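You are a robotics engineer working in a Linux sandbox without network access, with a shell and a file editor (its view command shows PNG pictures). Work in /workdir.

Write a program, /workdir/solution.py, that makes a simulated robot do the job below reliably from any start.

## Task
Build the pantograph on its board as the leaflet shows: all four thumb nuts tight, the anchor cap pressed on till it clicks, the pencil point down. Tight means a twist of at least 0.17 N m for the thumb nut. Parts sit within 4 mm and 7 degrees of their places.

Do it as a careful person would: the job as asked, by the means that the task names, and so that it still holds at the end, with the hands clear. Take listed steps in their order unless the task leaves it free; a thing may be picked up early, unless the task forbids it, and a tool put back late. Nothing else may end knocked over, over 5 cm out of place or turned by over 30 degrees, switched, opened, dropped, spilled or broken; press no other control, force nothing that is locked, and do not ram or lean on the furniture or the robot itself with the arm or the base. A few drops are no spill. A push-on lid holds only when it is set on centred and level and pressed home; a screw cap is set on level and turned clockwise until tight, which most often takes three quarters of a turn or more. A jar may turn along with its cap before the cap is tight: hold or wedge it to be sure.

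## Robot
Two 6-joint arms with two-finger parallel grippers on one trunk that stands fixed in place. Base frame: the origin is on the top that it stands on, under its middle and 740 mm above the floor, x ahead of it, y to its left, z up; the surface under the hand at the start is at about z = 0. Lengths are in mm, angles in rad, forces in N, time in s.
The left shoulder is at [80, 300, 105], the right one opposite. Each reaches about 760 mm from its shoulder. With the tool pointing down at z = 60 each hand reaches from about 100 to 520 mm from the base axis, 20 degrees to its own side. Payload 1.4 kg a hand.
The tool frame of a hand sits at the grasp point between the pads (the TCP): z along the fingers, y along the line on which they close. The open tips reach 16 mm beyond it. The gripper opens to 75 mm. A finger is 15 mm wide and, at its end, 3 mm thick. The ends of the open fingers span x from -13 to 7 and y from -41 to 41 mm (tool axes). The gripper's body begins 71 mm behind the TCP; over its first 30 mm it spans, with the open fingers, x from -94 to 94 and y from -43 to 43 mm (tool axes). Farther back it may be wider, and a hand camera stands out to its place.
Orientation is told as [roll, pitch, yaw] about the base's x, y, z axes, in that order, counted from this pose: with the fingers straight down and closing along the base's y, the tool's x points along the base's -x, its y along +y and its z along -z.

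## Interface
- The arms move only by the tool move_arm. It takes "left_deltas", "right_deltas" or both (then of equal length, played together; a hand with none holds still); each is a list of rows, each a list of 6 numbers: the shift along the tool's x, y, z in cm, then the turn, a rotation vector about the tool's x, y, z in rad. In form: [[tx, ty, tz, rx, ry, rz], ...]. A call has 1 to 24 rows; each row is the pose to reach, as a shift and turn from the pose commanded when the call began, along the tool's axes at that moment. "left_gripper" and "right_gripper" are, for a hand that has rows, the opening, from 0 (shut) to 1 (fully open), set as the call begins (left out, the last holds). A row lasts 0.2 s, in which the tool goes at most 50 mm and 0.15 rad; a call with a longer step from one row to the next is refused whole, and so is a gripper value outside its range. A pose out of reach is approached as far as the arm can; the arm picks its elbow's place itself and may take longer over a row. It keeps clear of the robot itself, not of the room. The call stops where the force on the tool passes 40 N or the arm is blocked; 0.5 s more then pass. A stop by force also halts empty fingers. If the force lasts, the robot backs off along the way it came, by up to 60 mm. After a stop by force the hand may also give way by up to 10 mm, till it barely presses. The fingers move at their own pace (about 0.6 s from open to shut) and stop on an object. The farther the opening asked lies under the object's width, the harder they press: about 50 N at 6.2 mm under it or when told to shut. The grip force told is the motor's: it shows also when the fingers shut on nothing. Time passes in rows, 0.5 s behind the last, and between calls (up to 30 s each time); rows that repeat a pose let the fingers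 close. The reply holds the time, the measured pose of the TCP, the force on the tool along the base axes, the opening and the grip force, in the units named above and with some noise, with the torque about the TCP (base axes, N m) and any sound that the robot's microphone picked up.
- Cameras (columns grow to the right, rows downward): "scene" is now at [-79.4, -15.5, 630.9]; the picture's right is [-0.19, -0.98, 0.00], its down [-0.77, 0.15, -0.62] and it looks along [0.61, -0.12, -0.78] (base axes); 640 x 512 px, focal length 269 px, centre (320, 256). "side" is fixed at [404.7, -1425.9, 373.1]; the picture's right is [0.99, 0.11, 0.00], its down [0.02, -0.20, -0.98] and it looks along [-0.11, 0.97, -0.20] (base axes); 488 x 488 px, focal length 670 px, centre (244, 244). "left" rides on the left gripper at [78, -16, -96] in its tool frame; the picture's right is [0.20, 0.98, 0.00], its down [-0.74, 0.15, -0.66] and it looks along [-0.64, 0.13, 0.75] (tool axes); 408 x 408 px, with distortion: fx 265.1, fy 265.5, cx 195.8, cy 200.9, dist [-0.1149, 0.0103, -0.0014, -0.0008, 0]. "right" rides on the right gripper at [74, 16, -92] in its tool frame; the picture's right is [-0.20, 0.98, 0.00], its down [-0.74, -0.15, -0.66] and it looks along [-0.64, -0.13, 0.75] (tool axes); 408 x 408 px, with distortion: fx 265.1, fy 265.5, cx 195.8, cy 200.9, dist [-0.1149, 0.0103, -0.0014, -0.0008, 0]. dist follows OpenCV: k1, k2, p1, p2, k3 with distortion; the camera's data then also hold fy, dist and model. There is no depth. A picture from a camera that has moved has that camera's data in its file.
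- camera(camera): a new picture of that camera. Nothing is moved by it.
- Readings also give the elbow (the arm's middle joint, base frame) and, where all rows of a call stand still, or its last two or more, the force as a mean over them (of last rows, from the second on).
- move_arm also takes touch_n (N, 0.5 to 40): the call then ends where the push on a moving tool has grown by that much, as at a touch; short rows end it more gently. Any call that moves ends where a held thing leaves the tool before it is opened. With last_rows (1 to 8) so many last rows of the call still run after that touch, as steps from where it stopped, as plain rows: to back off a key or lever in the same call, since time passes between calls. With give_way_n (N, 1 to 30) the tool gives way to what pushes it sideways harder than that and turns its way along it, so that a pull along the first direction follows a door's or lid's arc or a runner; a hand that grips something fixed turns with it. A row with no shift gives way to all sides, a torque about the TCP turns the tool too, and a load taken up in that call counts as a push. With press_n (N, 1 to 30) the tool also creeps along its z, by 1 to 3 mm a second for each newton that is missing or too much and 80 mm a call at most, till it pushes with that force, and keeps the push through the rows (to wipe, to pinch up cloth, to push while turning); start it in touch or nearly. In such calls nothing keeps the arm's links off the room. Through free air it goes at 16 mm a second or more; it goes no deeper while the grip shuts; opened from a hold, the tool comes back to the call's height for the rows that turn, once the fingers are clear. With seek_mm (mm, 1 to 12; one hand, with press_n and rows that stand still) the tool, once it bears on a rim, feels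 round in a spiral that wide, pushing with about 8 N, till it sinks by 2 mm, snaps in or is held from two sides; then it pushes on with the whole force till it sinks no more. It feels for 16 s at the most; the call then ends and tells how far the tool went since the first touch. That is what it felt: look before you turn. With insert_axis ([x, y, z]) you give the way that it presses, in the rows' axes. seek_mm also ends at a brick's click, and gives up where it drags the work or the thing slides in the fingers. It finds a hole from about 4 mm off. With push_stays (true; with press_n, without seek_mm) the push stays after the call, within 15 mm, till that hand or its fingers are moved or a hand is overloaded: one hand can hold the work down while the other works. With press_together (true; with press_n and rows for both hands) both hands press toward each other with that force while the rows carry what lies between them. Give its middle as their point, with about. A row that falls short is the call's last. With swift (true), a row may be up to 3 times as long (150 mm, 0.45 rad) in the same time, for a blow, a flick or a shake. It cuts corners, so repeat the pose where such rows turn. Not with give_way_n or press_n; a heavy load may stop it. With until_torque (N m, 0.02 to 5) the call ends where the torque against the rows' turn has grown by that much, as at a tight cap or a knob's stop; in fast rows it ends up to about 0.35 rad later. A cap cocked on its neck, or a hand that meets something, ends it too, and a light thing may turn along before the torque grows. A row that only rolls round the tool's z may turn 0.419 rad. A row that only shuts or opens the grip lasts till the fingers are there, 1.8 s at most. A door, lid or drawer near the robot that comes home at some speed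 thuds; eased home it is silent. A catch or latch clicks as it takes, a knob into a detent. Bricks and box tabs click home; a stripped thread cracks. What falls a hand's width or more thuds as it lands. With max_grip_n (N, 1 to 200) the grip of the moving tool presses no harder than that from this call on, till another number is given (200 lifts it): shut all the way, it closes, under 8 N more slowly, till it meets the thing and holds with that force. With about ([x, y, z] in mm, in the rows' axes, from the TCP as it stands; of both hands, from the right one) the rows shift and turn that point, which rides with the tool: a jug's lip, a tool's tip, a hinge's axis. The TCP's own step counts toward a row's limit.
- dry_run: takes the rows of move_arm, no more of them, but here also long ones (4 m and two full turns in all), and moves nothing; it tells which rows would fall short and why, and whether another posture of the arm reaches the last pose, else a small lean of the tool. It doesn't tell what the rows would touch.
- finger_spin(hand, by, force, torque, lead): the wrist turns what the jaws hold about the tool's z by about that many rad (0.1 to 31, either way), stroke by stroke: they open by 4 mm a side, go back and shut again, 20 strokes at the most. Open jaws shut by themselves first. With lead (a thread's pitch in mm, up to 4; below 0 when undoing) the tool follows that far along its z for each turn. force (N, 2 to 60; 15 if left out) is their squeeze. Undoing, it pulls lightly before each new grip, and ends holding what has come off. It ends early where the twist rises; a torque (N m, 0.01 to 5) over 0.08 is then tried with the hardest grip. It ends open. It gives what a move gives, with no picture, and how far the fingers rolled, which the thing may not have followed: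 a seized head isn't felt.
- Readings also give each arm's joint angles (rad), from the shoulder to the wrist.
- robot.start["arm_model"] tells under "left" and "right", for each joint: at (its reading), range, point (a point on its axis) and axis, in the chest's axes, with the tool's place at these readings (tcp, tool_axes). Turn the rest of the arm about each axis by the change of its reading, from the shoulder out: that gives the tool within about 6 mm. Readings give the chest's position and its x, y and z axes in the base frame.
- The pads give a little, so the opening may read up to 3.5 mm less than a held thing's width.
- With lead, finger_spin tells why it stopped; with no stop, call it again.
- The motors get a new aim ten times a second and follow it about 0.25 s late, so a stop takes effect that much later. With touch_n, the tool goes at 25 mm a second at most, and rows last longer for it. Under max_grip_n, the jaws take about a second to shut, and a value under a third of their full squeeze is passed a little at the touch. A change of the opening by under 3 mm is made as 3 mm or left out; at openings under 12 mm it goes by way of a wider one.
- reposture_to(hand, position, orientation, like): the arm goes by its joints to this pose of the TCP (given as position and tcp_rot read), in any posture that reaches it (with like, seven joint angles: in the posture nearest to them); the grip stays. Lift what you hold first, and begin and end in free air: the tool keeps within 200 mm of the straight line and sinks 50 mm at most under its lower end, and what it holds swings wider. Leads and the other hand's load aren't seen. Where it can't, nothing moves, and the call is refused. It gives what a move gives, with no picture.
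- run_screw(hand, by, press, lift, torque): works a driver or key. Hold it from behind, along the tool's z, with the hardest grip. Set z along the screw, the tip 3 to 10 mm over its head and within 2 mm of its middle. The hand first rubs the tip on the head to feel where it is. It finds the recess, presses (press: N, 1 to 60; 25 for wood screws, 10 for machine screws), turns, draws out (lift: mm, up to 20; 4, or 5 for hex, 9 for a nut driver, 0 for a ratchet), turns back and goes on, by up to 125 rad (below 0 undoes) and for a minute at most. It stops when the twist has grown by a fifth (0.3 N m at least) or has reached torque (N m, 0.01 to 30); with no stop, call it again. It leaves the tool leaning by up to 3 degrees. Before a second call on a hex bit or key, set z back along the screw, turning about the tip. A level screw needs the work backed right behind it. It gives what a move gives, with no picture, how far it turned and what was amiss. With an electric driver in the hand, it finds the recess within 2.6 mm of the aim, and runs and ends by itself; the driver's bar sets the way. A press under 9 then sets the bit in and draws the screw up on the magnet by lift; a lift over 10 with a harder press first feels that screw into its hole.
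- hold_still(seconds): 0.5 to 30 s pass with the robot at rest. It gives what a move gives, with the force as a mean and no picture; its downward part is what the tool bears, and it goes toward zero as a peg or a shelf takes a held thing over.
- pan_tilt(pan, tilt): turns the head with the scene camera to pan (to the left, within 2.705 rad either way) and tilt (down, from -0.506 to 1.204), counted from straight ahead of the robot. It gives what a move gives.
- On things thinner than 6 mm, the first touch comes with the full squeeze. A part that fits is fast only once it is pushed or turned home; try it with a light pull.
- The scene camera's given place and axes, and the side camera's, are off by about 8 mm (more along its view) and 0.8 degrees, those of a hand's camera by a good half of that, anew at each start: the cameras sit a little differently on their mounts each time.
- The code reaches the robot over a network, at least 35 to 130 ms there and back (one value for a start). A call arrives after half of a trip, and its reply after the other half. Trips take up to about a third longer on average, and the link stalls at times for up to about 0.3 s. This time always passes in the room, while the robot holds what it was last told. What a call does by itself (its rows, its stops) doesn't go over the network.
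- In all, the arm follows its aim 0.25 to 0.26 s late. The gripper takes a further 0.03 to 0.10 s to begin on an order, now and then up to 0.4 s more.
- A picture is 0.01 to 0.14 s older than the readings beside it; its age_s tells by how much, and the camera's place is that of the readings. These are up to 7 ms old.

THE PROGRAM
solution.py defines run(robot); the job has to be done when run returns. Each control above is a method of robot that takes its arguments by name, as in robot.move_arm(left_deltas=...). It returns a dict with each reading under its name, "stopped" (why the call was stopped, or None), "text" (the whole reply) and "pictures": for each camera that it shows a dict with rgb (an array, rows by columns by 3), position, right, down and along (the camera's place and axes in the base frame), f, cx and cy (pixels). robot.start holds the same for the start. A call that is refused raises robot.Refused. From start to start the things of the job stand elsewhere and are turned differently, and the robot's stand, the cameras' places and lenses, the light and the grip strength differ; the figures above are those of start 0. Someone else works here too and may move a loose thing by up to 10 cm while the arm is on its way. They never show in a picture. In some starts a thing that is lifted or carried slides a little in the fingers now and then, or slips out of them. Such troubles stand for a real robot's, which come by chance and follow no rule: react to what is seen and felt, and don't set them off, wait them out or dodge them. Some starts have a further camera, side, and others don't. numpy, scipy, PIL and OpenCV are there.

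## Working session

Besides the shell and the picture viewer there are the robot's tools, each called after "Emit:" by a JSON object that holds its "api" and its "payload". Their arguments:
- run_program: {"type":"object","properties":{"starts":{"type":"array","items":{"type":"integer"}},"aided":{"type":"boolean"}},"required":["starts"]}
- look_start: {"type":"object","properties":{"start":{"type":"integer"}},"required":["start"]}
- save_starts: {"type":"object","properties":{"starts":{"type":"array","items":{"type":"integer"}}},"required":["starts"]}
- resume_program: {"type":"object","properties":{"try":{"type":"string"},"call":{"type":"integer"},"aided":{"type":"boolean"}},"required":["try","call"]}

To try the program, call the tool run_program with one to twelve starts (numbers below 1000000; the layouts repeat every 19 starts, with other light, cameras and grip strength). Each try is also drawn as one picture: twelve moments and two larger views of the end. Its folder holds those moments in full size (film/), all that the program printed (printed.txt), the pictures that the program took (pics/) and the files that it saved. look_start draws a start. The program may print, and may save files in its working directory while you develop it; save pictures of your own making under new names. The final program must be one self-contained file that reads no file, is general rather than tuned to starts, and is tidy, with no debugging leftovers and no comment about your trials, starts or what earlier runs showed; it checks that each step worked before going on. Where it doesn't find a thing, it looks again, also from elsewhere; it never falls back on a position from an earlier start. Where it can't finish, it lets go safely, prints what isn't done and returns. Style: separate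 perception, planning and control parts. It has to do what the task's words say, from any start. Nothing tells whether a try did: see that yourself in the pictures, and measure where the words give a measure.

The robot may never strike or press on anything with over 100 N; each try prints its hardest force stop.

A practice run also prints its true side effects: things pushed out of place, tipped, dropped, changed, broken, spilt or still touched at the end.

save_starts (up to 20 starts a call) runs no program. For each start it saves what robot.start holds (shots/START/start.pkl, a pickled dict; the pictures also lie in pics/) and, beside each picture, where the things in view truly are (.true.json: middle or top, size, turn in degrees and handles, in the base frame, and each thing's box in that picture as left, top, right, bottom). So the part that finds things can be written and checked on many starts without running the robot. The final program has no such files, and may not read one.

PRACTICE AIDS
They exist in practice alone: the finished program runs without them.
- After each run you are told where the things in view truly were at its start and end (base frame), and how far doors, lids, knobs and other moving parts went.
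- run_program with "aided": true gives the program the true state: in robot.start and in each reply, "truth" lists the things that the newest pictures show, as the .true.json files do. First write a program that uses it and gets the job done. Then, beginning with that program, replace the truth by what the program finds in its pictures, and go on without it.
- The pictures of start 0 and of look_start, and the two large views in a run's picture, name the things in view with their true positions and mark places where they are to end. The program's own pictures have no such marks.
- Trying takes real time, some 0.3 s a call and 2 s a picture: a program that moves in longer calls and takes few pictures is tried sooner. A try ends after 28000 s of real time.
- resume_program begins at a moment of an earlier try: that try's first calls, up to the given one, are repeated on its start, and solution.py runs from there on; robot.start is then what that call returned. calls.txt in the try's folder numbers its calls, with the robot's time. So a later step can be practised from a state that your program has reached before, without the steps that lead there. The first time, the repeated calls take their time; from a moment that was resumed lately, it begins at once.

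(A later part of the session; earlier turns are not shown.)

```bash
cd /workdir; ls; wc -l src/*
```

```text
build.sh
dev
exp
old
pics
res.sh
runs
shots
solution.py
src
start0
tmp
      0 src/__pycache__
    167 src/a_geometry.py
    224 src/b_shapes.py
    179 src/c_world.py
    258 src/d_tracking.py
    305 src/e_finding.py
    241 src/f_bench.py
    310 src/g_planning.py
    254 src/h_control.py
    421 src/i_skills.py
    195 src/j_job.py
   2554 total
```

```bash
cd /workdir; cat src/g_planning.py
```

```text
# ======================================================================================================
# Planning: keeping clear
# ======================================================================================================

OPEN_WIDTH, TIP = 75.0, 16.0
PLAY_TO_GRIP, PUSHING_WIDTH = 14.0, 12.0
WORK_MARGIN = 0.04
STEEPEST = 58 * DEG
HOUSING_SKIN = skin_of(housing_solids(), 12)
HOUSING_EDGES = np.vstack([solid.edges[:, 0] for solid in housing_solids()])
FINGER_SKIN = np.vstack([skin_of([solid], step) for solid, step in zip(finger_solids(1), (4, 6, 10))])
FINGER_SKIN[FINGER_SKIN[:, 2] > 0, 2] *= TIP / FINGER[0, 0, 2]


def gripper_points(*widths):
    return np.vstack([(FINGER_SKIN + Y * width / 2) * [1, side, 1] for width in widths for side in (1, -1)] + [HOUSING_SKIN])


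def clear_of_robot(tools, slack=0.0):
    """For each pose, whether the gripper's housing and the wrist keep away from the mast and the arms' feet."""
    housing, wrist = (np.einsum('nij,kj->nki', tools[:, :3, :3], points) + tools[:, None, :3, 3]
                      for points in (HOUSING_EDGES, [LINKS[5]]))
    posts = [((-10, 0), 72, 128)] + [(arm_base(hand), 90, 153) for hand in HANDS]
    return np.all([np.minimum(apart(housing, post).min(1) - near, apart(wrist, post)[:, 0] - far) > -slack
                   for post, near, far in posts], 0)


def strain(hand, tools, headroom=0.0):
    """How awkward it is for the arm to work at poses and up to headroom over them; infinite where it cannot."""
    low, high = (hand.model.joints_roughly(shift(0, 0, up) @ tools) for up in (0, headroom))
    margin, tilt = np.minimum(joint_margin(low), joint_margin(high)), np.arccos(np.clip(-tools[:, 2, 2], -1, 1))
    cost = (0.1 / np.clip(margin, WORK_MARGIN, 0.3) + 0.15 * low[:, 5] ** 2 + 4 * np.maximum(low[:, 1] - 0.8, 0)
            + 2.5 * tilt + 15 * np.maximum(tilt - 32 * DEG, 0))
    return np.where((margin > WORK_MARGIN) & (tilt < STEEPEST) & clear_of_robot(tools), cost, np.inf)


def route(hand, goal, width, lowest):
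    """Joint readings for a way to the goal: straight up, across at the lowest clear height, straight down. Near the
    mast or the arm's foot the way across may have to bulge outward."""
    terrain, start = Terrain(hand.world), hand.tool
    points = gripper_points(hand.width, width)
    if hand.held:
        points = np.vstack([points, carry(hand.held.pose, hand.held.kind.skin)])
    best = -np.inf, None
    for radius, height in itertools.product((0, 230), np.arange(max(min(start[2, 3], goal[2, 3]), lowest), 230, 12)):
        ends = [shift(0, 0, max(height - pose[2, 3], 0)) @ pose for pose in (start, goal)]
        try:
            up, down = hand.line(ends[0]), hand.line(ends[1], goal)[::-1] + hand.line(goal, goal)
            across = [hand.nearest(outward(hand, pose, radius)) for pose in ends] + down[:1]
        except Setback:
            continue
        tools = np.array([hand.model.tool(joints) for a, b in zip(up[-1:] + across, across)
                          for joints in np.linspace(a, b, int(np.abs(b - a).max() / 0.025) + 2)])
        gap = min(terrain.gap(tools, points, 18).min(), 18 if clear_of_robot(tools, 8).all() else 5)
        if gap >= min(18, 8 + 0.15 * np.linalg.norm(place_of(goal) - place_of(start)) + 20 * np.abs(up[-1] - down[0]).max()):
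            return up, across, down
        best = max(best, (gap, (up, across, down)), key=lambda pair: pair[0])
    if best[0] < 4:
        raise Setback(f'no clear way for the {hand.name} hand')
    return best[1]


def outward(hand, pose, radius):
    """The pose, moved out to this distance from the mast and from the arm's foot if it is nearer."""
    for post in (-60 * X, arm_base(hand.name)):
        ray = (place_of(pose) - post) * [1, 1, 0]
        pose = shift(*unit(ray) * max(radius - np.linalg.norm(ray), 0)) @ pose
    return pose


def leaning_out(hand, place, lean):
    """The turn that points a tool at a place away from the arm's foot, which lets it reach farther."""
    return turn(unit(np.cross(place - arm_base(hand.name), Z)) * lean)


def viewpoints(bench, place, distance, hands):
    """A hand, and two poses of its tool from which its camera sees a place from different sides. They are not the same
    each time."""
    terrain, yaws, best = Terrain(bench.world), np.arange(24) * 15 * DEG, (np.inf, None, None)
    for hand in hands:
        ways = [(lean * DEG, farther) for lean in (0, 10, 20, 32, 44, -14, -28) for farther in (0, 25, 50)]
        tools = np.array([shift(*place) @ leaning_out(hand, place, lean) @ turn(Z * yaw) @ DOWN
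                          @ shift(25, 0, -distance - farther) for yaw in yaws for lean, farther in ways])
        clear = terrain.gap(shift(0, 0, -8) @ tools, gripper_points(OPEN_WIDTH), 18) >= 18
        costs = np.where(clear, strain(hand, tools), np.inf).reshape(len(yaws), -1) + [farther / 40 for _, farther in ways]
        tools, costs = tools.reshape(len(yaws), -1, 4, 4)[range(len(yaws)), costs.argmin(1)], costs.min(1)
        costs += 0.6 * RANDOM.random(len(yaws))
        pairs = costs + costs[:, None] + 6 * np.maximum(90 * DEG - np.abs(wrap(yaws - yaws[:, None])), 0) + hand.parked
        if pairs.min() < best[0]:
            pair = tools[list(np.unravel_index(pairs.argmin(), pairs.shape))]
            best = pairs.min(), hand, sorted(pair, key=lambda tool: abs(hand.model.joints_roughly(tool)[5] - hand.joints[5]))
    if best[1] is None:
        raise Setback('a place cannot be looked at')
    return best[1:]


# ======================================================================================================
# Planning: which hand takes a part, with which grip, and where it sets the part down in between
# ======================================================================================================

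RELAY = 5.0
PRESSING_REACH = 350.0
PUSH_LENGTHS = np.arange(0, 161, 10)
BAD_REACHES = (100, 165, 199, 214, 380, 700), (25, 3, 3, 0, 0, 64)
STOPS = [(x, y) for x in (115, 145) for y in (-90, -30, 30, 90)]


@functools.lru_cache(None)
def grips_of(kind):
    """The tool's poses in the part's axes with which it can be held, and what speaks against each."""
    grips = []
    if kind.is_bar:
        for (rank, x), depth, half, lean in itertools.product(enumerate(kind.zone), (6.0, 2.5), (0, np.pi)[:3 - kind.turns],
                                                              np.arange(-30, 31, 10) * DEG):
            back = shift(0, 0, (depth - 7 * abs(np.sin(lean))) / np.cos(lean) - TIP)
            grips.append((shift(x, 0, BAR_THICKNESS / 2) @ turn(Z * half) @ turn(Y * lean) @ DOWN @ back,
                          0.3 * rank + 0.4 * (6 - depth)))
    else:
        low, high = kind.zone
        lying = carry(kind.lying(turn(Y * 90 * DEG)), kind.middle)[2]
        for lean in np.arange(-174, 181, 6) * DEG if high else np.arange(-90, 91, 6) * DEG:
            sin, cos = abs(np.sin(lean)), np.cos(lean)
            height = low + 6.5 * sin if cos > -0.01 else high - 6.5 * sin
            beyond = min(5 * sin, lying - 1.6 - 6.5 * abs(cos)) if sin > 0.7 else 4 * sin
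            azimuths = (0, 15, 30, 45) if kind.turns and sin < 0.51 else (0, 30) if kind.turns else (0,)
            for azimuth, aside in itertools.product(azimuths, (0, 4.5, -4) if high and sin > 0.4 else (0,)):
                grips.append((turn(Z * azimuth * DEG) @ shift(-np.sign(lean) * beyond, 0, height) @ turn(Y * lean) @ DOWN
                              @ shift(aside, 0, -TIP), 0.7 * abs(aside)))
    return [np.array(column) for column in zip(*grips)]


def stances(hands, terrain, kind, grips, poses, headroom):
    """What it costs each hand to hold the part with each grip in each pose."""
    tools, points = poses[None] @ grips[:, None], gripper_points(kind.width + PLAY_TO_GRIP)
    costs = np.full((len(hands), *tools.shape[:2]), np.inf)
    fair = (-tools[..., 2, 2] > np.cos(STEEPEST)) & (np.abs(tools[..., 2, 1]) < (0.3 if kind.is_bar or kind.turns else 0.14))
    costs[:, fair] = [strain(hand, tools[fair], headroom) for hand in hands]
    fair = np.isfinite(costs).any(0)
    if fair.any():
        touching, raised = terrain.gap(tools[fair], points, 1.5), terrain.gap(shift(0, 0, 7) @ tools[fair], points, 9)
        costs[:, fair] += np.where(touching > -0.5, 5 * np.maximum(1.2 - touching, 0) + 0.35 * (9 - raised), np.inf)
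    return costs


def stops_for(terrain, kind):
    """Free places between the arms for the part. For each, the poses that it may be let go in, their cost, and the
    poses in which it then lies."""
    if kind.is_bar:
        ways = [turn(Z * yaw * DEG) for yaw in range(0, 360 // kind.turns, 15)]
    else:
        ways = [turn(Z * yaw * DEG) @ turn(Y * 90 * DEG) for yaw in range(0, 360, 45)] + [np.eye(4)] * (0 in kind.rests)
    slants = (0,) if kind.is_bar or 0 not in kind.rests else (0, 9, -9, 18, -18)
    for way in ways:
        poses = np.array([kind.lying(way @ equal @ turn(Y * slant * DEG)) for slant in slants for equal in kind.equals])
        costs = np.repeat([0.4 * (slant / 9) ** 2 for slant in slants], len(kind.equals))
        free = [shift(*stop) for stop in STOPS if terrain.gap(shift(*stop, 19) @ poses[:1], kind.skin, 18)[0] >= 18]
        for place in free if kind.is_bar else [free[k] for k in RANDOM.permutation(len(free))[:3]]:
            yield place @ poses, costs, place @ poses[:len(kind.equals)]


def sweeps(costs):
    """For a round part's stances, through how many of its equal poses the hand can go on clockwise from each."""
    able = np.isfinite(costs)
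    return np.cumprod([np.roll(able, step, -1) for step in range(able.shape[-1])], 0).sum(0) - 1


class Transfer:
    """A hand takes a part, seen in the pose source, with a grip and sets it down in the pose target."""

    def __init__(self, hand, grip, source, target, final):
        self.hand, self.grip, self.source, self.target, self.final = hand, grip, source, target, final


def plan_transfer(bench, part, seat, noise):
    """The first of the transfers that bring the part to its seat most easily, or None if it cannot be taken as it
    lies; noise gives other ones a chance."""
    kind, hands, terrain = part.kind, bench.hands, Terrain(bench.world, [part])
    grips, against = grips_of(kind)
    sources, seats = bench.pose(part) @ kind.equals, seat.pose(bench) @ kind.equals
    taking = stances(hands, terrain, kind, grips, sources, lift_for(part) - 8) + against[:, None]
    taking += noise * RANDOM.random(taking.shape[:2])[..., None] + noise * RANDOM.random(taking.shape)
    if not np.isfinite(taking).any():
        return None
    seating = stances(hands, terrain, kind, grips, seats, seat.entry + 7)
    seating += 8 * np.maximum(np.arccos(np.clip(-grips[:, 2, 2], -1, 1)) - 15 * DEG, 0)[:, None]
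    if part.name == 'thumb nut':
        seating += np.where(sweeps(seating) >= 4, 14 / np.maximum(sweeps(seating), 1), np.inf)
    if part.name == 'anchor cap':
        levers = np.array([apart(place_of(seats[0]), arm_base(hand.name)) for hand in hands])
        seating += 0.1 * np.maximum(levers - PRESSING_REACH, 0)[:, None, None]
    endings = [(seating, seats)]
    if (taking.min(-1) + seating.min(-1)).min() > RELAY + 3:
        stops = [(stances(hands, terrain, kind, grips, poses, 12) + costs + RELAY, poses,
                  stances(hands, terrain, kind, grips, lying, 12).min(-1) + against)
                 for poses, costs, lying in stops_for(terrain, kind)]
        for _ in range(3):
            onward = np.min([costs.min(-1) for costs, _ in endings], 0)
            endings[1:] = [(costs + (again + onward).min(), poses) for costs, poses, again in stops]
    costs, poses = min(endings, key=lambda ending: (taking.min(-1) + ending[0].min(-1)).min())
    total = taking.min(-1) + costs.min(-1)
    if not np.isfinite(total.min()):
        return None
    hand, grip = np.unravel_index(total.argmin(), total.shape)
    say('PLAN', part.name, 'cost %.1f take %.1f' % (total.min(), taking[hand, grip].min()), 'direct %.1f' % (taking.min(-1) + seating.min(-1)).min(), hands[hand].name, 'final' if poses is seats else 'relay', 'grip', place_of(grips[grip]), 'lean %.0f' % (np.arctan2(-grips[grip][0, 2], -grips[grip][2, 2]) / DEG), 'q', *[hands[hand].model.joints_roughly(p @ grips[grip]) for p in (sources[taking[hand, grip].argmin()], poses[costs[hand, grip].argmin()])])  # DEV
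    return Transfer(hands[hand], grips[grip], sources[taking[hand, grip].argmin()], poses[costs[hand, grip].argmin()],
                    poses is seats)


def hardship(bench, part):
    """Of equal parts, those that are lost or lie close to an arm's foot are left for last."""
    return -min(*(apart(bench.middle(part), arm_base(hand)) for hand in HANDS), 170) if part.known else 0


def lift_for(part):
    return TUBE_TOP + 5 if part.name == 'pencil' else 20.0


def plan_stop(bench, hand, anyhow):
    """Where to set down what the hand holds, or None. With anyhow, it need not stay as it is set down."""
    kind, terrain = hand.held.kind, Terrain(bench.world)
    ways = [(poses, costs) for poses, costs, _ in stops_for(terrain, kind)]
    if anyhow:
        attitude = shift(*-place_of(bench.pose(hand.held))) @ bench.pose(hand.held)
        ways += [(np.array([shift(*stop) @ kind.lying(turn(Z * yaw * DEG) @ attitude) for yaw in range(0, 360, 30)]), 50)
                 for stop in STOPS]
    stops = [(stances([hand], terrain, kind, inverse(hand.held.pose)[None], poses, 12)[0, 0] + costs, poses)
             for poses, costs in ways]
    costs, poses = min(stops, key=lambda stop: stop[0].min(), default=(np.array([np.inf]), None))
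    return poses[costs.argmin()] if np.isfinite(costs.min()) else None


def push_ways(bench, terrain, part, tried):
    """For each heading, the shifts of a part along it, and how bad a place each of them leaves it in. Places that
    have been tried count as bad ones."""
    middle, skin = bench.middle(part), carry(bench.pose(part), part.kind.skin)
    around = np.vstack([ring(18, 0), ring(30, 0)])
    for yaw in yaw_of(bench.board_near(middle).pose) + np.arange(24) * 15 * DEG:
        ways = np.outer(PUSH_LENGTHS, turn(Z * yaw)[:3, 0])
        ends = middle + ways
        sunk = np.mean(terrain.under(skin + ways[:, None]) > skin[:, 2] + 2.5, 1)
        free = (sunk < sunk[0] + 0.04) & (ends[:, 0] > 100) & (abs(ends[:, 1]) < max(abs(middle[1]) + 20, 400))
        reach = np.min([apart(ends, arm_base(hand)) for hand in HANDS], 0)
        crowded = np.mean(terrain.under(ends[:, None] + around) > skin[:, 2].min() + 4, 1)
        costs = (PUSH_LENGTHS / 60 + 8 * crowded + np.interp(reach, *BAD_REACHES)
                 + sum(np.interp(apart(ends, place), (0, 50), (5, 0)) for place in tried))
        yield yaw, ways, np.where(np.cumprod(free) & (PUSH_LENGTHS >= 30), costs, np.inf)


def plan_push(bench, part, tried, noise):
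    """For a part that cannot be taken where it lies: a hand, its opening, its tool's pose behind the part, and the way
    along which it shoves the part to a freer place. The part lies against the edges of the half-open fingers, or else
    against the shut ones; they pass just over the table, or else topple it by its top."""
    terrain, middle = Terrain(bench.world, [part]), bench.middle(part)
    skin, plans = carry(bench.pose(part), part.kind.skin) - middle * [1, 1, 0], []
    pushers = [(np.pi, PUSHING_WIDTH, 0), (np.pi / 2, 0, 1.5), (-np.pi / 2, 0, 1.5), (np.pi, 0, 3)]
    low, top = max(skin[:, 2].min(), 0), skin[:, 2].max()
    heights = ([(low - 2, 0), (low + 3.5, 3)] if part.kind.is_bar else
               [(low + 6, 0), (top - 4, np.where(PUSH_LENGTHS > 40, np.inf, 5))])
    for (yaw, ways, outcome), hand in itertools.product(push_ways(bench, terrain, part, tried), bench.hands):
        heading = turn(Z * yaw)
        for (spin, width, against), lean, (height, risk) in itertools.product(pushers, np.arange(-36, 25, 12) * DEG, heights):
            attitude = leaning_out(hand, middle, lean) @ turn(Z * (yaw + spin)) @ DOWN @ shift(0, 0, -TIP)
            overhang = max(-attitude[:3, 2] @ heading[:3, 0], 0) / -attitude[2, 2]
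            behind = (skin @ heading[:3, 0] - overhang * np.maximum(skin[:, 2] - height, 0)).min() - 11
            across = skin[skin[:, 2] > height] @ heading[:3, 1]
            for aside in (0, 3, -3, 6, -6):
                if min(across.max() - aside, aside - across.min()) > width / 2 + 1:
                    start = shift(*middle[:2], height) @ shift(*carry(heading, (behind, aside, 0))) @ attitude
                    costs = outcome + against + risk + 0.3 * abs(aside) + noise * RANDOM.random()
                    plans.append((hand, width, start, ways, costs))
    best = (np.inf,)
    for hand, width, start, ways, costs in sorted(plans, key=lambda plan: plan[-1].min()):
        if costs.min() >= best[0]:
            break
        tools = start + np.pad(ways[..., None], ((0, 0), (0, 1), (3, 0)))
        effort = np.maximum.accumulate(strain(hand, tools, 10))
        if (effort + costs).min() < best[0]:
            gaps = np.minimum.accumulate(terrain.gap(tools, gripper_points(width), 4.5))
            costs = np.where(gaps > 1, costs + effort + 0.5 * (4.5 - gaps), np.inf)
            best = min(best, (costs.min(), hand, width, start, ways[costs.argmin()]), key=lambda plan: plan[0])
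    if not np.isfinite(best[0]):
        raise Setback(f'the {part.name} can be neither taken nor moved')
    say('PUSH', part.name, 'cost %.1f' % best[0], best[1].name, 'width', best[2], 'from', middle, 'tip', carry(best[3], Z * TIP) - middle * [1, 1, 0], 'z', best[3][:3, 2], 'by', best[4])  # DEV
    return best[1:]


def sweep_of(bench, hand):
    """How far the hand can turn the round part that it holds, clockwise from where it is."""
    part = hand.held
    poses = np.array([about(bench.middle(part), equal) @ bench.pose(part) for equal in part.kind.equals])
    costs = stances([hand], Terrain(bench.world), part.kind, inverse(part.pose)[None], shift(0, 0, 2) @ poses, 0)
    costs[..., 0] = 0
    return max(sweeps(costs)[0, 0, 0], 1) * 2 * np.pi / len(poses)


def plan_stroke(bench, nut, pose):
    """The hand that can turn the nut best, its tool's pose at the start of a stroke, and the stroke's angle."""
    kind = nut.kind
    grips = np.array([shift(0, 0, 2.5) @ grip for grip, against in zip(*grips_of(kind))
                      if -grip[2, 2] > np.cos(32 * DEG) and not against])
    costs = stances(bench.hands, Terrain(bench.world, [nut]), kind, grips, pose @ kind.equals, 5)
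    lengths = np.minimum(sweeps(costs), 13)
    parked = np.array([hand.parked for hand in bench.hands])[:, None, None]
    costs = np.where(lengths >= 2, 30 / np.maximum(lengths, 1) + costs.min(-1, keepdims=True) + 0.1 * costs + 0.5 * parked, np.inf)
    if not np.isfinite(costs.min()):
        raise Setback('no hand can turn a nut')
    hand, grip, start = np.unravel_index(costs.argmin(), costs.shape)
    return bench.hands[hand], pose @ kind.equals[start] @ grips[grip], lengths[hand, grip, start] * 2 * np.pi / len(kind.equals)
```

```bash
cd /workdir; cat src/h_control.py
```

```text
# ======================================================================================================
# Control: soft joints with friction
# ======================================================================================================

ROW_TIME, MOST_ROWS, ROW_SHIFT, ROW_TURN = 0.2, 24, 48.0, 0.145
FAST, STEADY, SLOW = 190.0, 60.0, 25.0
JOINT_LAG = np.array([0.06, 0.05, 0.05, 0.14, 0.14, 0.14])
STIFFNESS = np.array([80.0, 80.0, 80.0, 10.0, 10.0, 10.0])
PULSE_GAIN = np.array([0.2, 0.6, 0.47, 0.35, 0.37, 0.36])
THREAD_LEAD = 1.25


def friction_band(joints):
    """How far the command has to lead each joint, upward and downward, to make it move."""
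    out = 2.64 * np.sin(joints[1]) - 0.8
    middle, half = np.array([0, 0, -3, 0, 0, 0]), np.array([5, 18 + 4.5 * out, 18, 17, 15, 14])
    return (middle + half) * MRAD, (middle - half) * MRAD


def pulse_for(joints, change):
    """How far one row has to swing out to leave each joint moved by a few mrad."""
    out = 2.64 * np.sin(joints[1]) - 0.8
    up, down = np.array([10, 28.5 + 8.6 * out, 23, 12, 20, 17]), -np.array([10, 37 + 10 * out, 27, 24, 27, 24])
    return np.where(np.abs(change) < 0.3 * MRAD, 0, np.where(change > 0, up, down) * MRAD + change / PULSE_GAIN)


def eased(angle, step):
    """The angle row by row, as much of it as one call can take, with gentle ends."""
    count = min(int(angle / step) + 1, MOST_ROWS - 2)
    return np.cumsum(np.r_[0.5, np.ones(count - 1), 0.5]) * min(step, angle / count)


class Hand:
    """One arm. Poses given to it are true ones. aim is what the motors were last told; a stop changes that for both
    arms, and it is then not known."""

    def __init__(self, robot, world, name):
        self.robot, self.world, self.name = robot, world, name
        start = robot.start
        self.model = world.add_arm(name, joints_for(name, read_pose(start, name)))
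        mount = inverse(read_pose(start, name)) @ camera_pose(start['pictures'][name])
        self.camera = world.add('camera', [], self.model, mount, spread(3.7, 3.7, 4, 0.005, 0.005, 0.005))
        self.fingers = [world.add('finger', finger_solids(side), self.model, np.eye(4)) for side in (1, -1)]
        self.palm = world.add('palm', palm_solids(), self.model, np.eye(4))
        self.aim, self.held, self.other, self.parked, self.finger_looks = None, None, None, False, 0
        self.stiction, self.clicked = np.zeros((2, 6)), False
        self.note(start)

    @property
    def joints(self):
        return self.model.joints

    @property
    def tool(self):
        return self.model.tool()

    def note(self, reply):
        self.reply, self.width = reply, reply[self.name + '_gripper_width']
        self.squeeze = reply[self.name + '_grasp_force']
        self.listen(reply)
        self.world.arm_moved(self.name, joints_for(self.name, read_pose(reply, self.name)))
        for finger, side in zip(self.fingers, (1, -1)):
            finger.pose = shift(0, side * self.width / 2, 0)

    def listen(self, reply):
        self.clicked |= any(sound in reply.get('text', '').partition('heard')[2] for sound in ('snap', 'click'))
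        if 'heard' in reply.get('text', ''): say('HEARD', reply['text'].partition('heard')[2][:60])  # DEV

    def call(self, control, **arguments):
        try:
            self.note(control(**arguments))
        except self.robot.Refused as refusal:
            self.aim = self.other.aim = None
            raise Setback(f'a move of the {self.name} arm was refused: {refusal}')

    def synchronise(self):
        """Tells the motors the pose that they read, so that the command is known again."""
        self.aim = self.joints.clip(JOINT_LOW + 0.01, JOINT_HIGH - 0.01)
        pose = forward(self.name, self.aim)[0]
        angles = Rotation.from_matrix((pose @ DOWN)[:3, :3]).as_euler('xyz')
        self.call(self.robot.reposture_to, hand=self.name, position=place_of(pose).tolist(), orientation=angles.tolist())

    def send(self, aims, width=None, **options):
        """Plays joint commands, one a row; a step too long for a row takes several. True if a stop that was asked
        for has ended it."""
        if self.aim is None:
            self.synchronise()
        rows, last = [], self.aim
        for aim in np.clip(aims, JOINT_LOW + 0.004, JOINT_HIGH - 0.004):
            step = twist_of(inverse(forward(self.name, last)[0]) @ forward(self.name, aim)[0])
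            count = int(max(np.linalg.norm(step[:3]) / ROW_SHIFT, np.linalg.norm(step[3:]) / ROW_TURN)) + 1
            rows += list(np.linspace(last, aim, count + (count > 1) + 1)[1:])
            last = aim
        if width is not None:
            options[self.name + '_gripper'] = float(np.clip(width / OPEN_WIDTH, 0, 1))
        for chunk in np.array_split(rows, -(-len(rows) // MOST_ROWS)):
            back = inverse(forward(self.name, self.aim)[0])
            deltas = [(twist_of(back @ forward(self.name, aim)[0]) * [0.1, 0.1, 0.1, 1, 1, 1]).tolist() for aim in chunk]
            before = self.joints.copy(), self.aim  # DEV
            self.call(self.robot.move_arm, **{self.name + '_deltas': deltas}, **options)
            self.aim = chunk[-1]
            log_move(self, before, chunk)  # DEV
            if 'as far as the arm can' in self.reply['text']: say('SHORT', [line for line in self.reply['text'].splitlines() if 'as far as' in line], chunk[-1])  # DEV
            stop = self.reply['stopped']
            if stop or 'as far as the arm can' in self.reply['text']:
                self.aim = self.other.aim = None
                if not stop:
                    raise OutOfReach(f'the {self.name} arm has fallen short')
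                if 'until_torque' in options and 'torque' in stop:
                    return True
                raise Setback(f'the {self.name} arm was stopped: {stop}')
        return False

    def leading(self, path):
        """The commands under which the joints follow a path in spite of their friction and lag."""
        path = np.array(path)
        steps = np.diff(np.vstack([self.joints, path]), axis=0)
        way = np.clip(np.cumsum(steps, 0) - np.cumsum(np.vstack([np.zeros((3, 6)), steps]), 0)[:-3], -1, 1)
        way = np.where(np.abs(path - self.joints).max(0) < 1.5 * MRAD, 0, np.clip(way / MRAD, -1, 1))
        up, down = np.array([friction_band(joints) for joints in path]).transpose(1, 0, 2)
        aims = path + np.where(way > 0, up, -down) * way
        aims[:-1] += JOINT_LAG / ROW_TIME * steps[1:]
        return list(aims)

    def follow(self, path, width=None):
        """Runs through joint readings, one a row, and rests at the last with no strain on the joints."""
        aims = self.leading(path)
        self.send(aims + [aims[-1], path[-1]], width)

    def pace(self, waypoints, speed, start=None):
        """Joint readings row by row along straight lines in joint space, easing in and out."""
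        points = np.array([self.joints if start is None else start] + list(waypoints))
        poses = [forward(self.name, joints)[0] for joints in points]
        costs = [max(np.linalg.norm(twist[:3]), 330 * np.linalg.norm(twist[3:]), 300 * np.abs(b - a).max(), 1e-6)
                 for twist, a, b in zip([twist_of(inverse(p) @ q) for p, q in zip(poses, poses[1:])], points, points[1:])]
        marks = np.r_[0, np.cumsum(costs)]
        count = int(marks[-1] / (speed * ROW_TIME)) + 1
        steps = np.r_[0.5, np.ones(count - 1), 0.5, 0.2] if speed > SLOW else np.ones(count)
        at = np.cumsum(steps) / steps.sum() * marks[-1]
        return np.array([np.interp(at, marks, column) for column in points.T]).T

    def line(self, goal, start=None):
        """Joint readings along the tool's straight way to a pose; it leans outward where it must."""
        start = self.tool if start is None else start
        twist = twist_of(inverse(start) @ goal)
        count = int(max(np.linalg.norm(twist[:3]) / 12, np.linalg.norm(twist[3:]) / 0.1)) + 1
        return [self.nearest(start @ pose_of(twist * k / count)) for k in range(1, count + 1)]

    def nearest(self, tool):
        """Joint readings for the tool's place, with the least outward lean that brings it within reach."""
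        for lean in np.arange(50) * DEG:
            joints = self.model.joints_to_read(about(place_of(tool), leaning_out(self, place_of(tool), lean)) @ tool)
            if joint_margin(joints) >= 0.02:
                return joints
        raise Setback(f'the {self.name} hand cannot reach')

    def glide(self, goal, speed=SLOW, width=None):
        self.follow(self.pace(self.line(goal), speed), width)

    def error_at(self, goal, point, joints=None):
        """The twist from the tool to the goal at a point that rides with it, and how the joints change it."""
        joints = self.joints if joints is None else joints
        tool = self.model.tool(joints)
        here = carry(tool, point)
        error = np.r_[carry(goal, point) - here, twist_of(goal @ inverse(tool))[3:]]
        return error, adjoint(shift(*-here)) @ forward(self.name, self.model.true_joints(joints))[1]

    def jog(self, change):
        """Moves the joints a little; small changes are made by a pulse whose size is learnt as it goes."""
        here = self.joints
        with contextlib.suppress(OutOfReach):
            if np.abs(change).max() > 16 * MRAD:
                return self.follow([here + change / 2, here + change])
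            ways, pulse = ((change < 0).astype(int), range(6)), pulse_for(here, change)
            self.send([here, here + pulse + np.sign(pulse) * self.stiction[ways], here])
            short = np.sign(pulse) * (change - (self.joints - here)) / PULSE_GAIN
            self.stiction[ways] = (self.stiction[ways] + 0.5 * short.clip(-0.008, 0.008)).clip(-0.01, 0.025)

    def correct(self, error, rates, tolerance):
        """One jog toward less error, with the wrist alone where that is enough; False if none is needed."""
        if np.all(np.abs(error) < tolerance):
            return False
        room = np.array([np.minimum(JOINT_LOW + 0.025 - self.joints, 0), np.maximum(JOINT_HIGH - 0.025 - self.joints, 0)])
        for chosen in ([3], [4], [5], [3, 4], [3, 4, 5], [1, 3, 4, 5], [0, 3, 4, 5], [0, 1, 3, 4, 5], [0, 1, 2, 3, 4, 5]):
            change = np.zeros(6)
            change[chosen] = lsq_linear(rates[:, chosen] / tolerance[:, None], error / tolerance, room[:, chosen], 'bvls').x
            if np.all(np.abs(error - rates @ change) < 0.7 * tolerance):
                break
        self.jog(change)
        return True

    def trim(self, goal, point, tolerance, tries=6):
        for _ in range(tries):
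            if not self.correct(*self.error_at(goal, point), tolerance):
                return

    def sunk(self, depth, point):
        """The joint readings after the shoulder alone has lowered a point of the tool by this much."""
        joints, goal = self.joints.copy(), carry(self.tool, point)[2] - depth
        for _ in range(3):
            x, y, z = carry(self.model.tool(joints), point) - arm_base(self.name)
            joints[1] += (z + arm_base(self.name)[2] - goal) / (np.hypot(x, y) - LINKS[0][0])
        return joints

    def sink(self, depth, point, push=0.0, speed=12.0):
        """Lowers a point of the tool by the shoulder alone, while friction holds the other joints. If it is held up
        at the end of its way, it bears down with about push newtons."""
        count = int(abs(depth) / (speed * ROW_TIME)) + 1
        lever = np.linalg.norm((carry(self.tool, point) - arm_base(self.name))[:2]) / 1000
        goal = self.sunk(depth, point) + np.eye(6)[1] * push * lever / STIFFNESS[1]
        aims = self.leading(np.linspace(self.joints, goal, count + 1)[1:])
        self.send(aims + aims[-1:])

    def press(self, point, forces):
        """Bears down at a point of the tool with each force in turn till something snaps in; tells whether it has."""
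        start, rates, last = self.joints, self.error_at(self.tool, point)[1][2] / 1000, 0.0
        for force in forces:
            if self.clicked:
                break
            aims = [start - rates * share / STIFFNESS for share in np.linspace(last, force, 3)[1:]]
            try:
                self.send(aims + aims[-1:] * 2)
            except Setback:
                break
            last = force
            say('press', force, self.reply[self.name + '_contact_force'], self.reply['text'].partition('heard')[2])  # DEV
        self.send(list(np.linspace(self.joints if self.aim is None else self.aim, self.joints, 4)[1:]))
        return self.clicked

    def screw(self, centre, angle, step):
        """Joint readings that take the tool clockwise round an upright thread, easing in, as far as the arm can go."""
        path = []
        for turned in eased(angle, step):
            screwed = shift(0, 0, -turned * THREAD_LEAD / (2 * np.pi)) @ about(centre, turn(-Z * turned))
            joints = self.model.joints_to_read(screwed @ self.tool)
            if joint_margin(joints) < 0.02:
                break
            path.append(joints)
        return np.array(path).reshape(-1, 6)

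    def relax(self, width=None, rows=1, **options):
        self.send([self.joints] * rows, width, **options)

    def set_width(self, width, **options):
        self.send([self.joints if self.aim is None else self.aim] * 2, width, **options)


def camera_pose(picture):
    left, _, right = np.linalg.svd(np.array([picture['right'], picture['down'], picture['along']], float).T)
    pose = shift(*picture['position'])
    pose[:3, :3] = left @ right
    return pose
```

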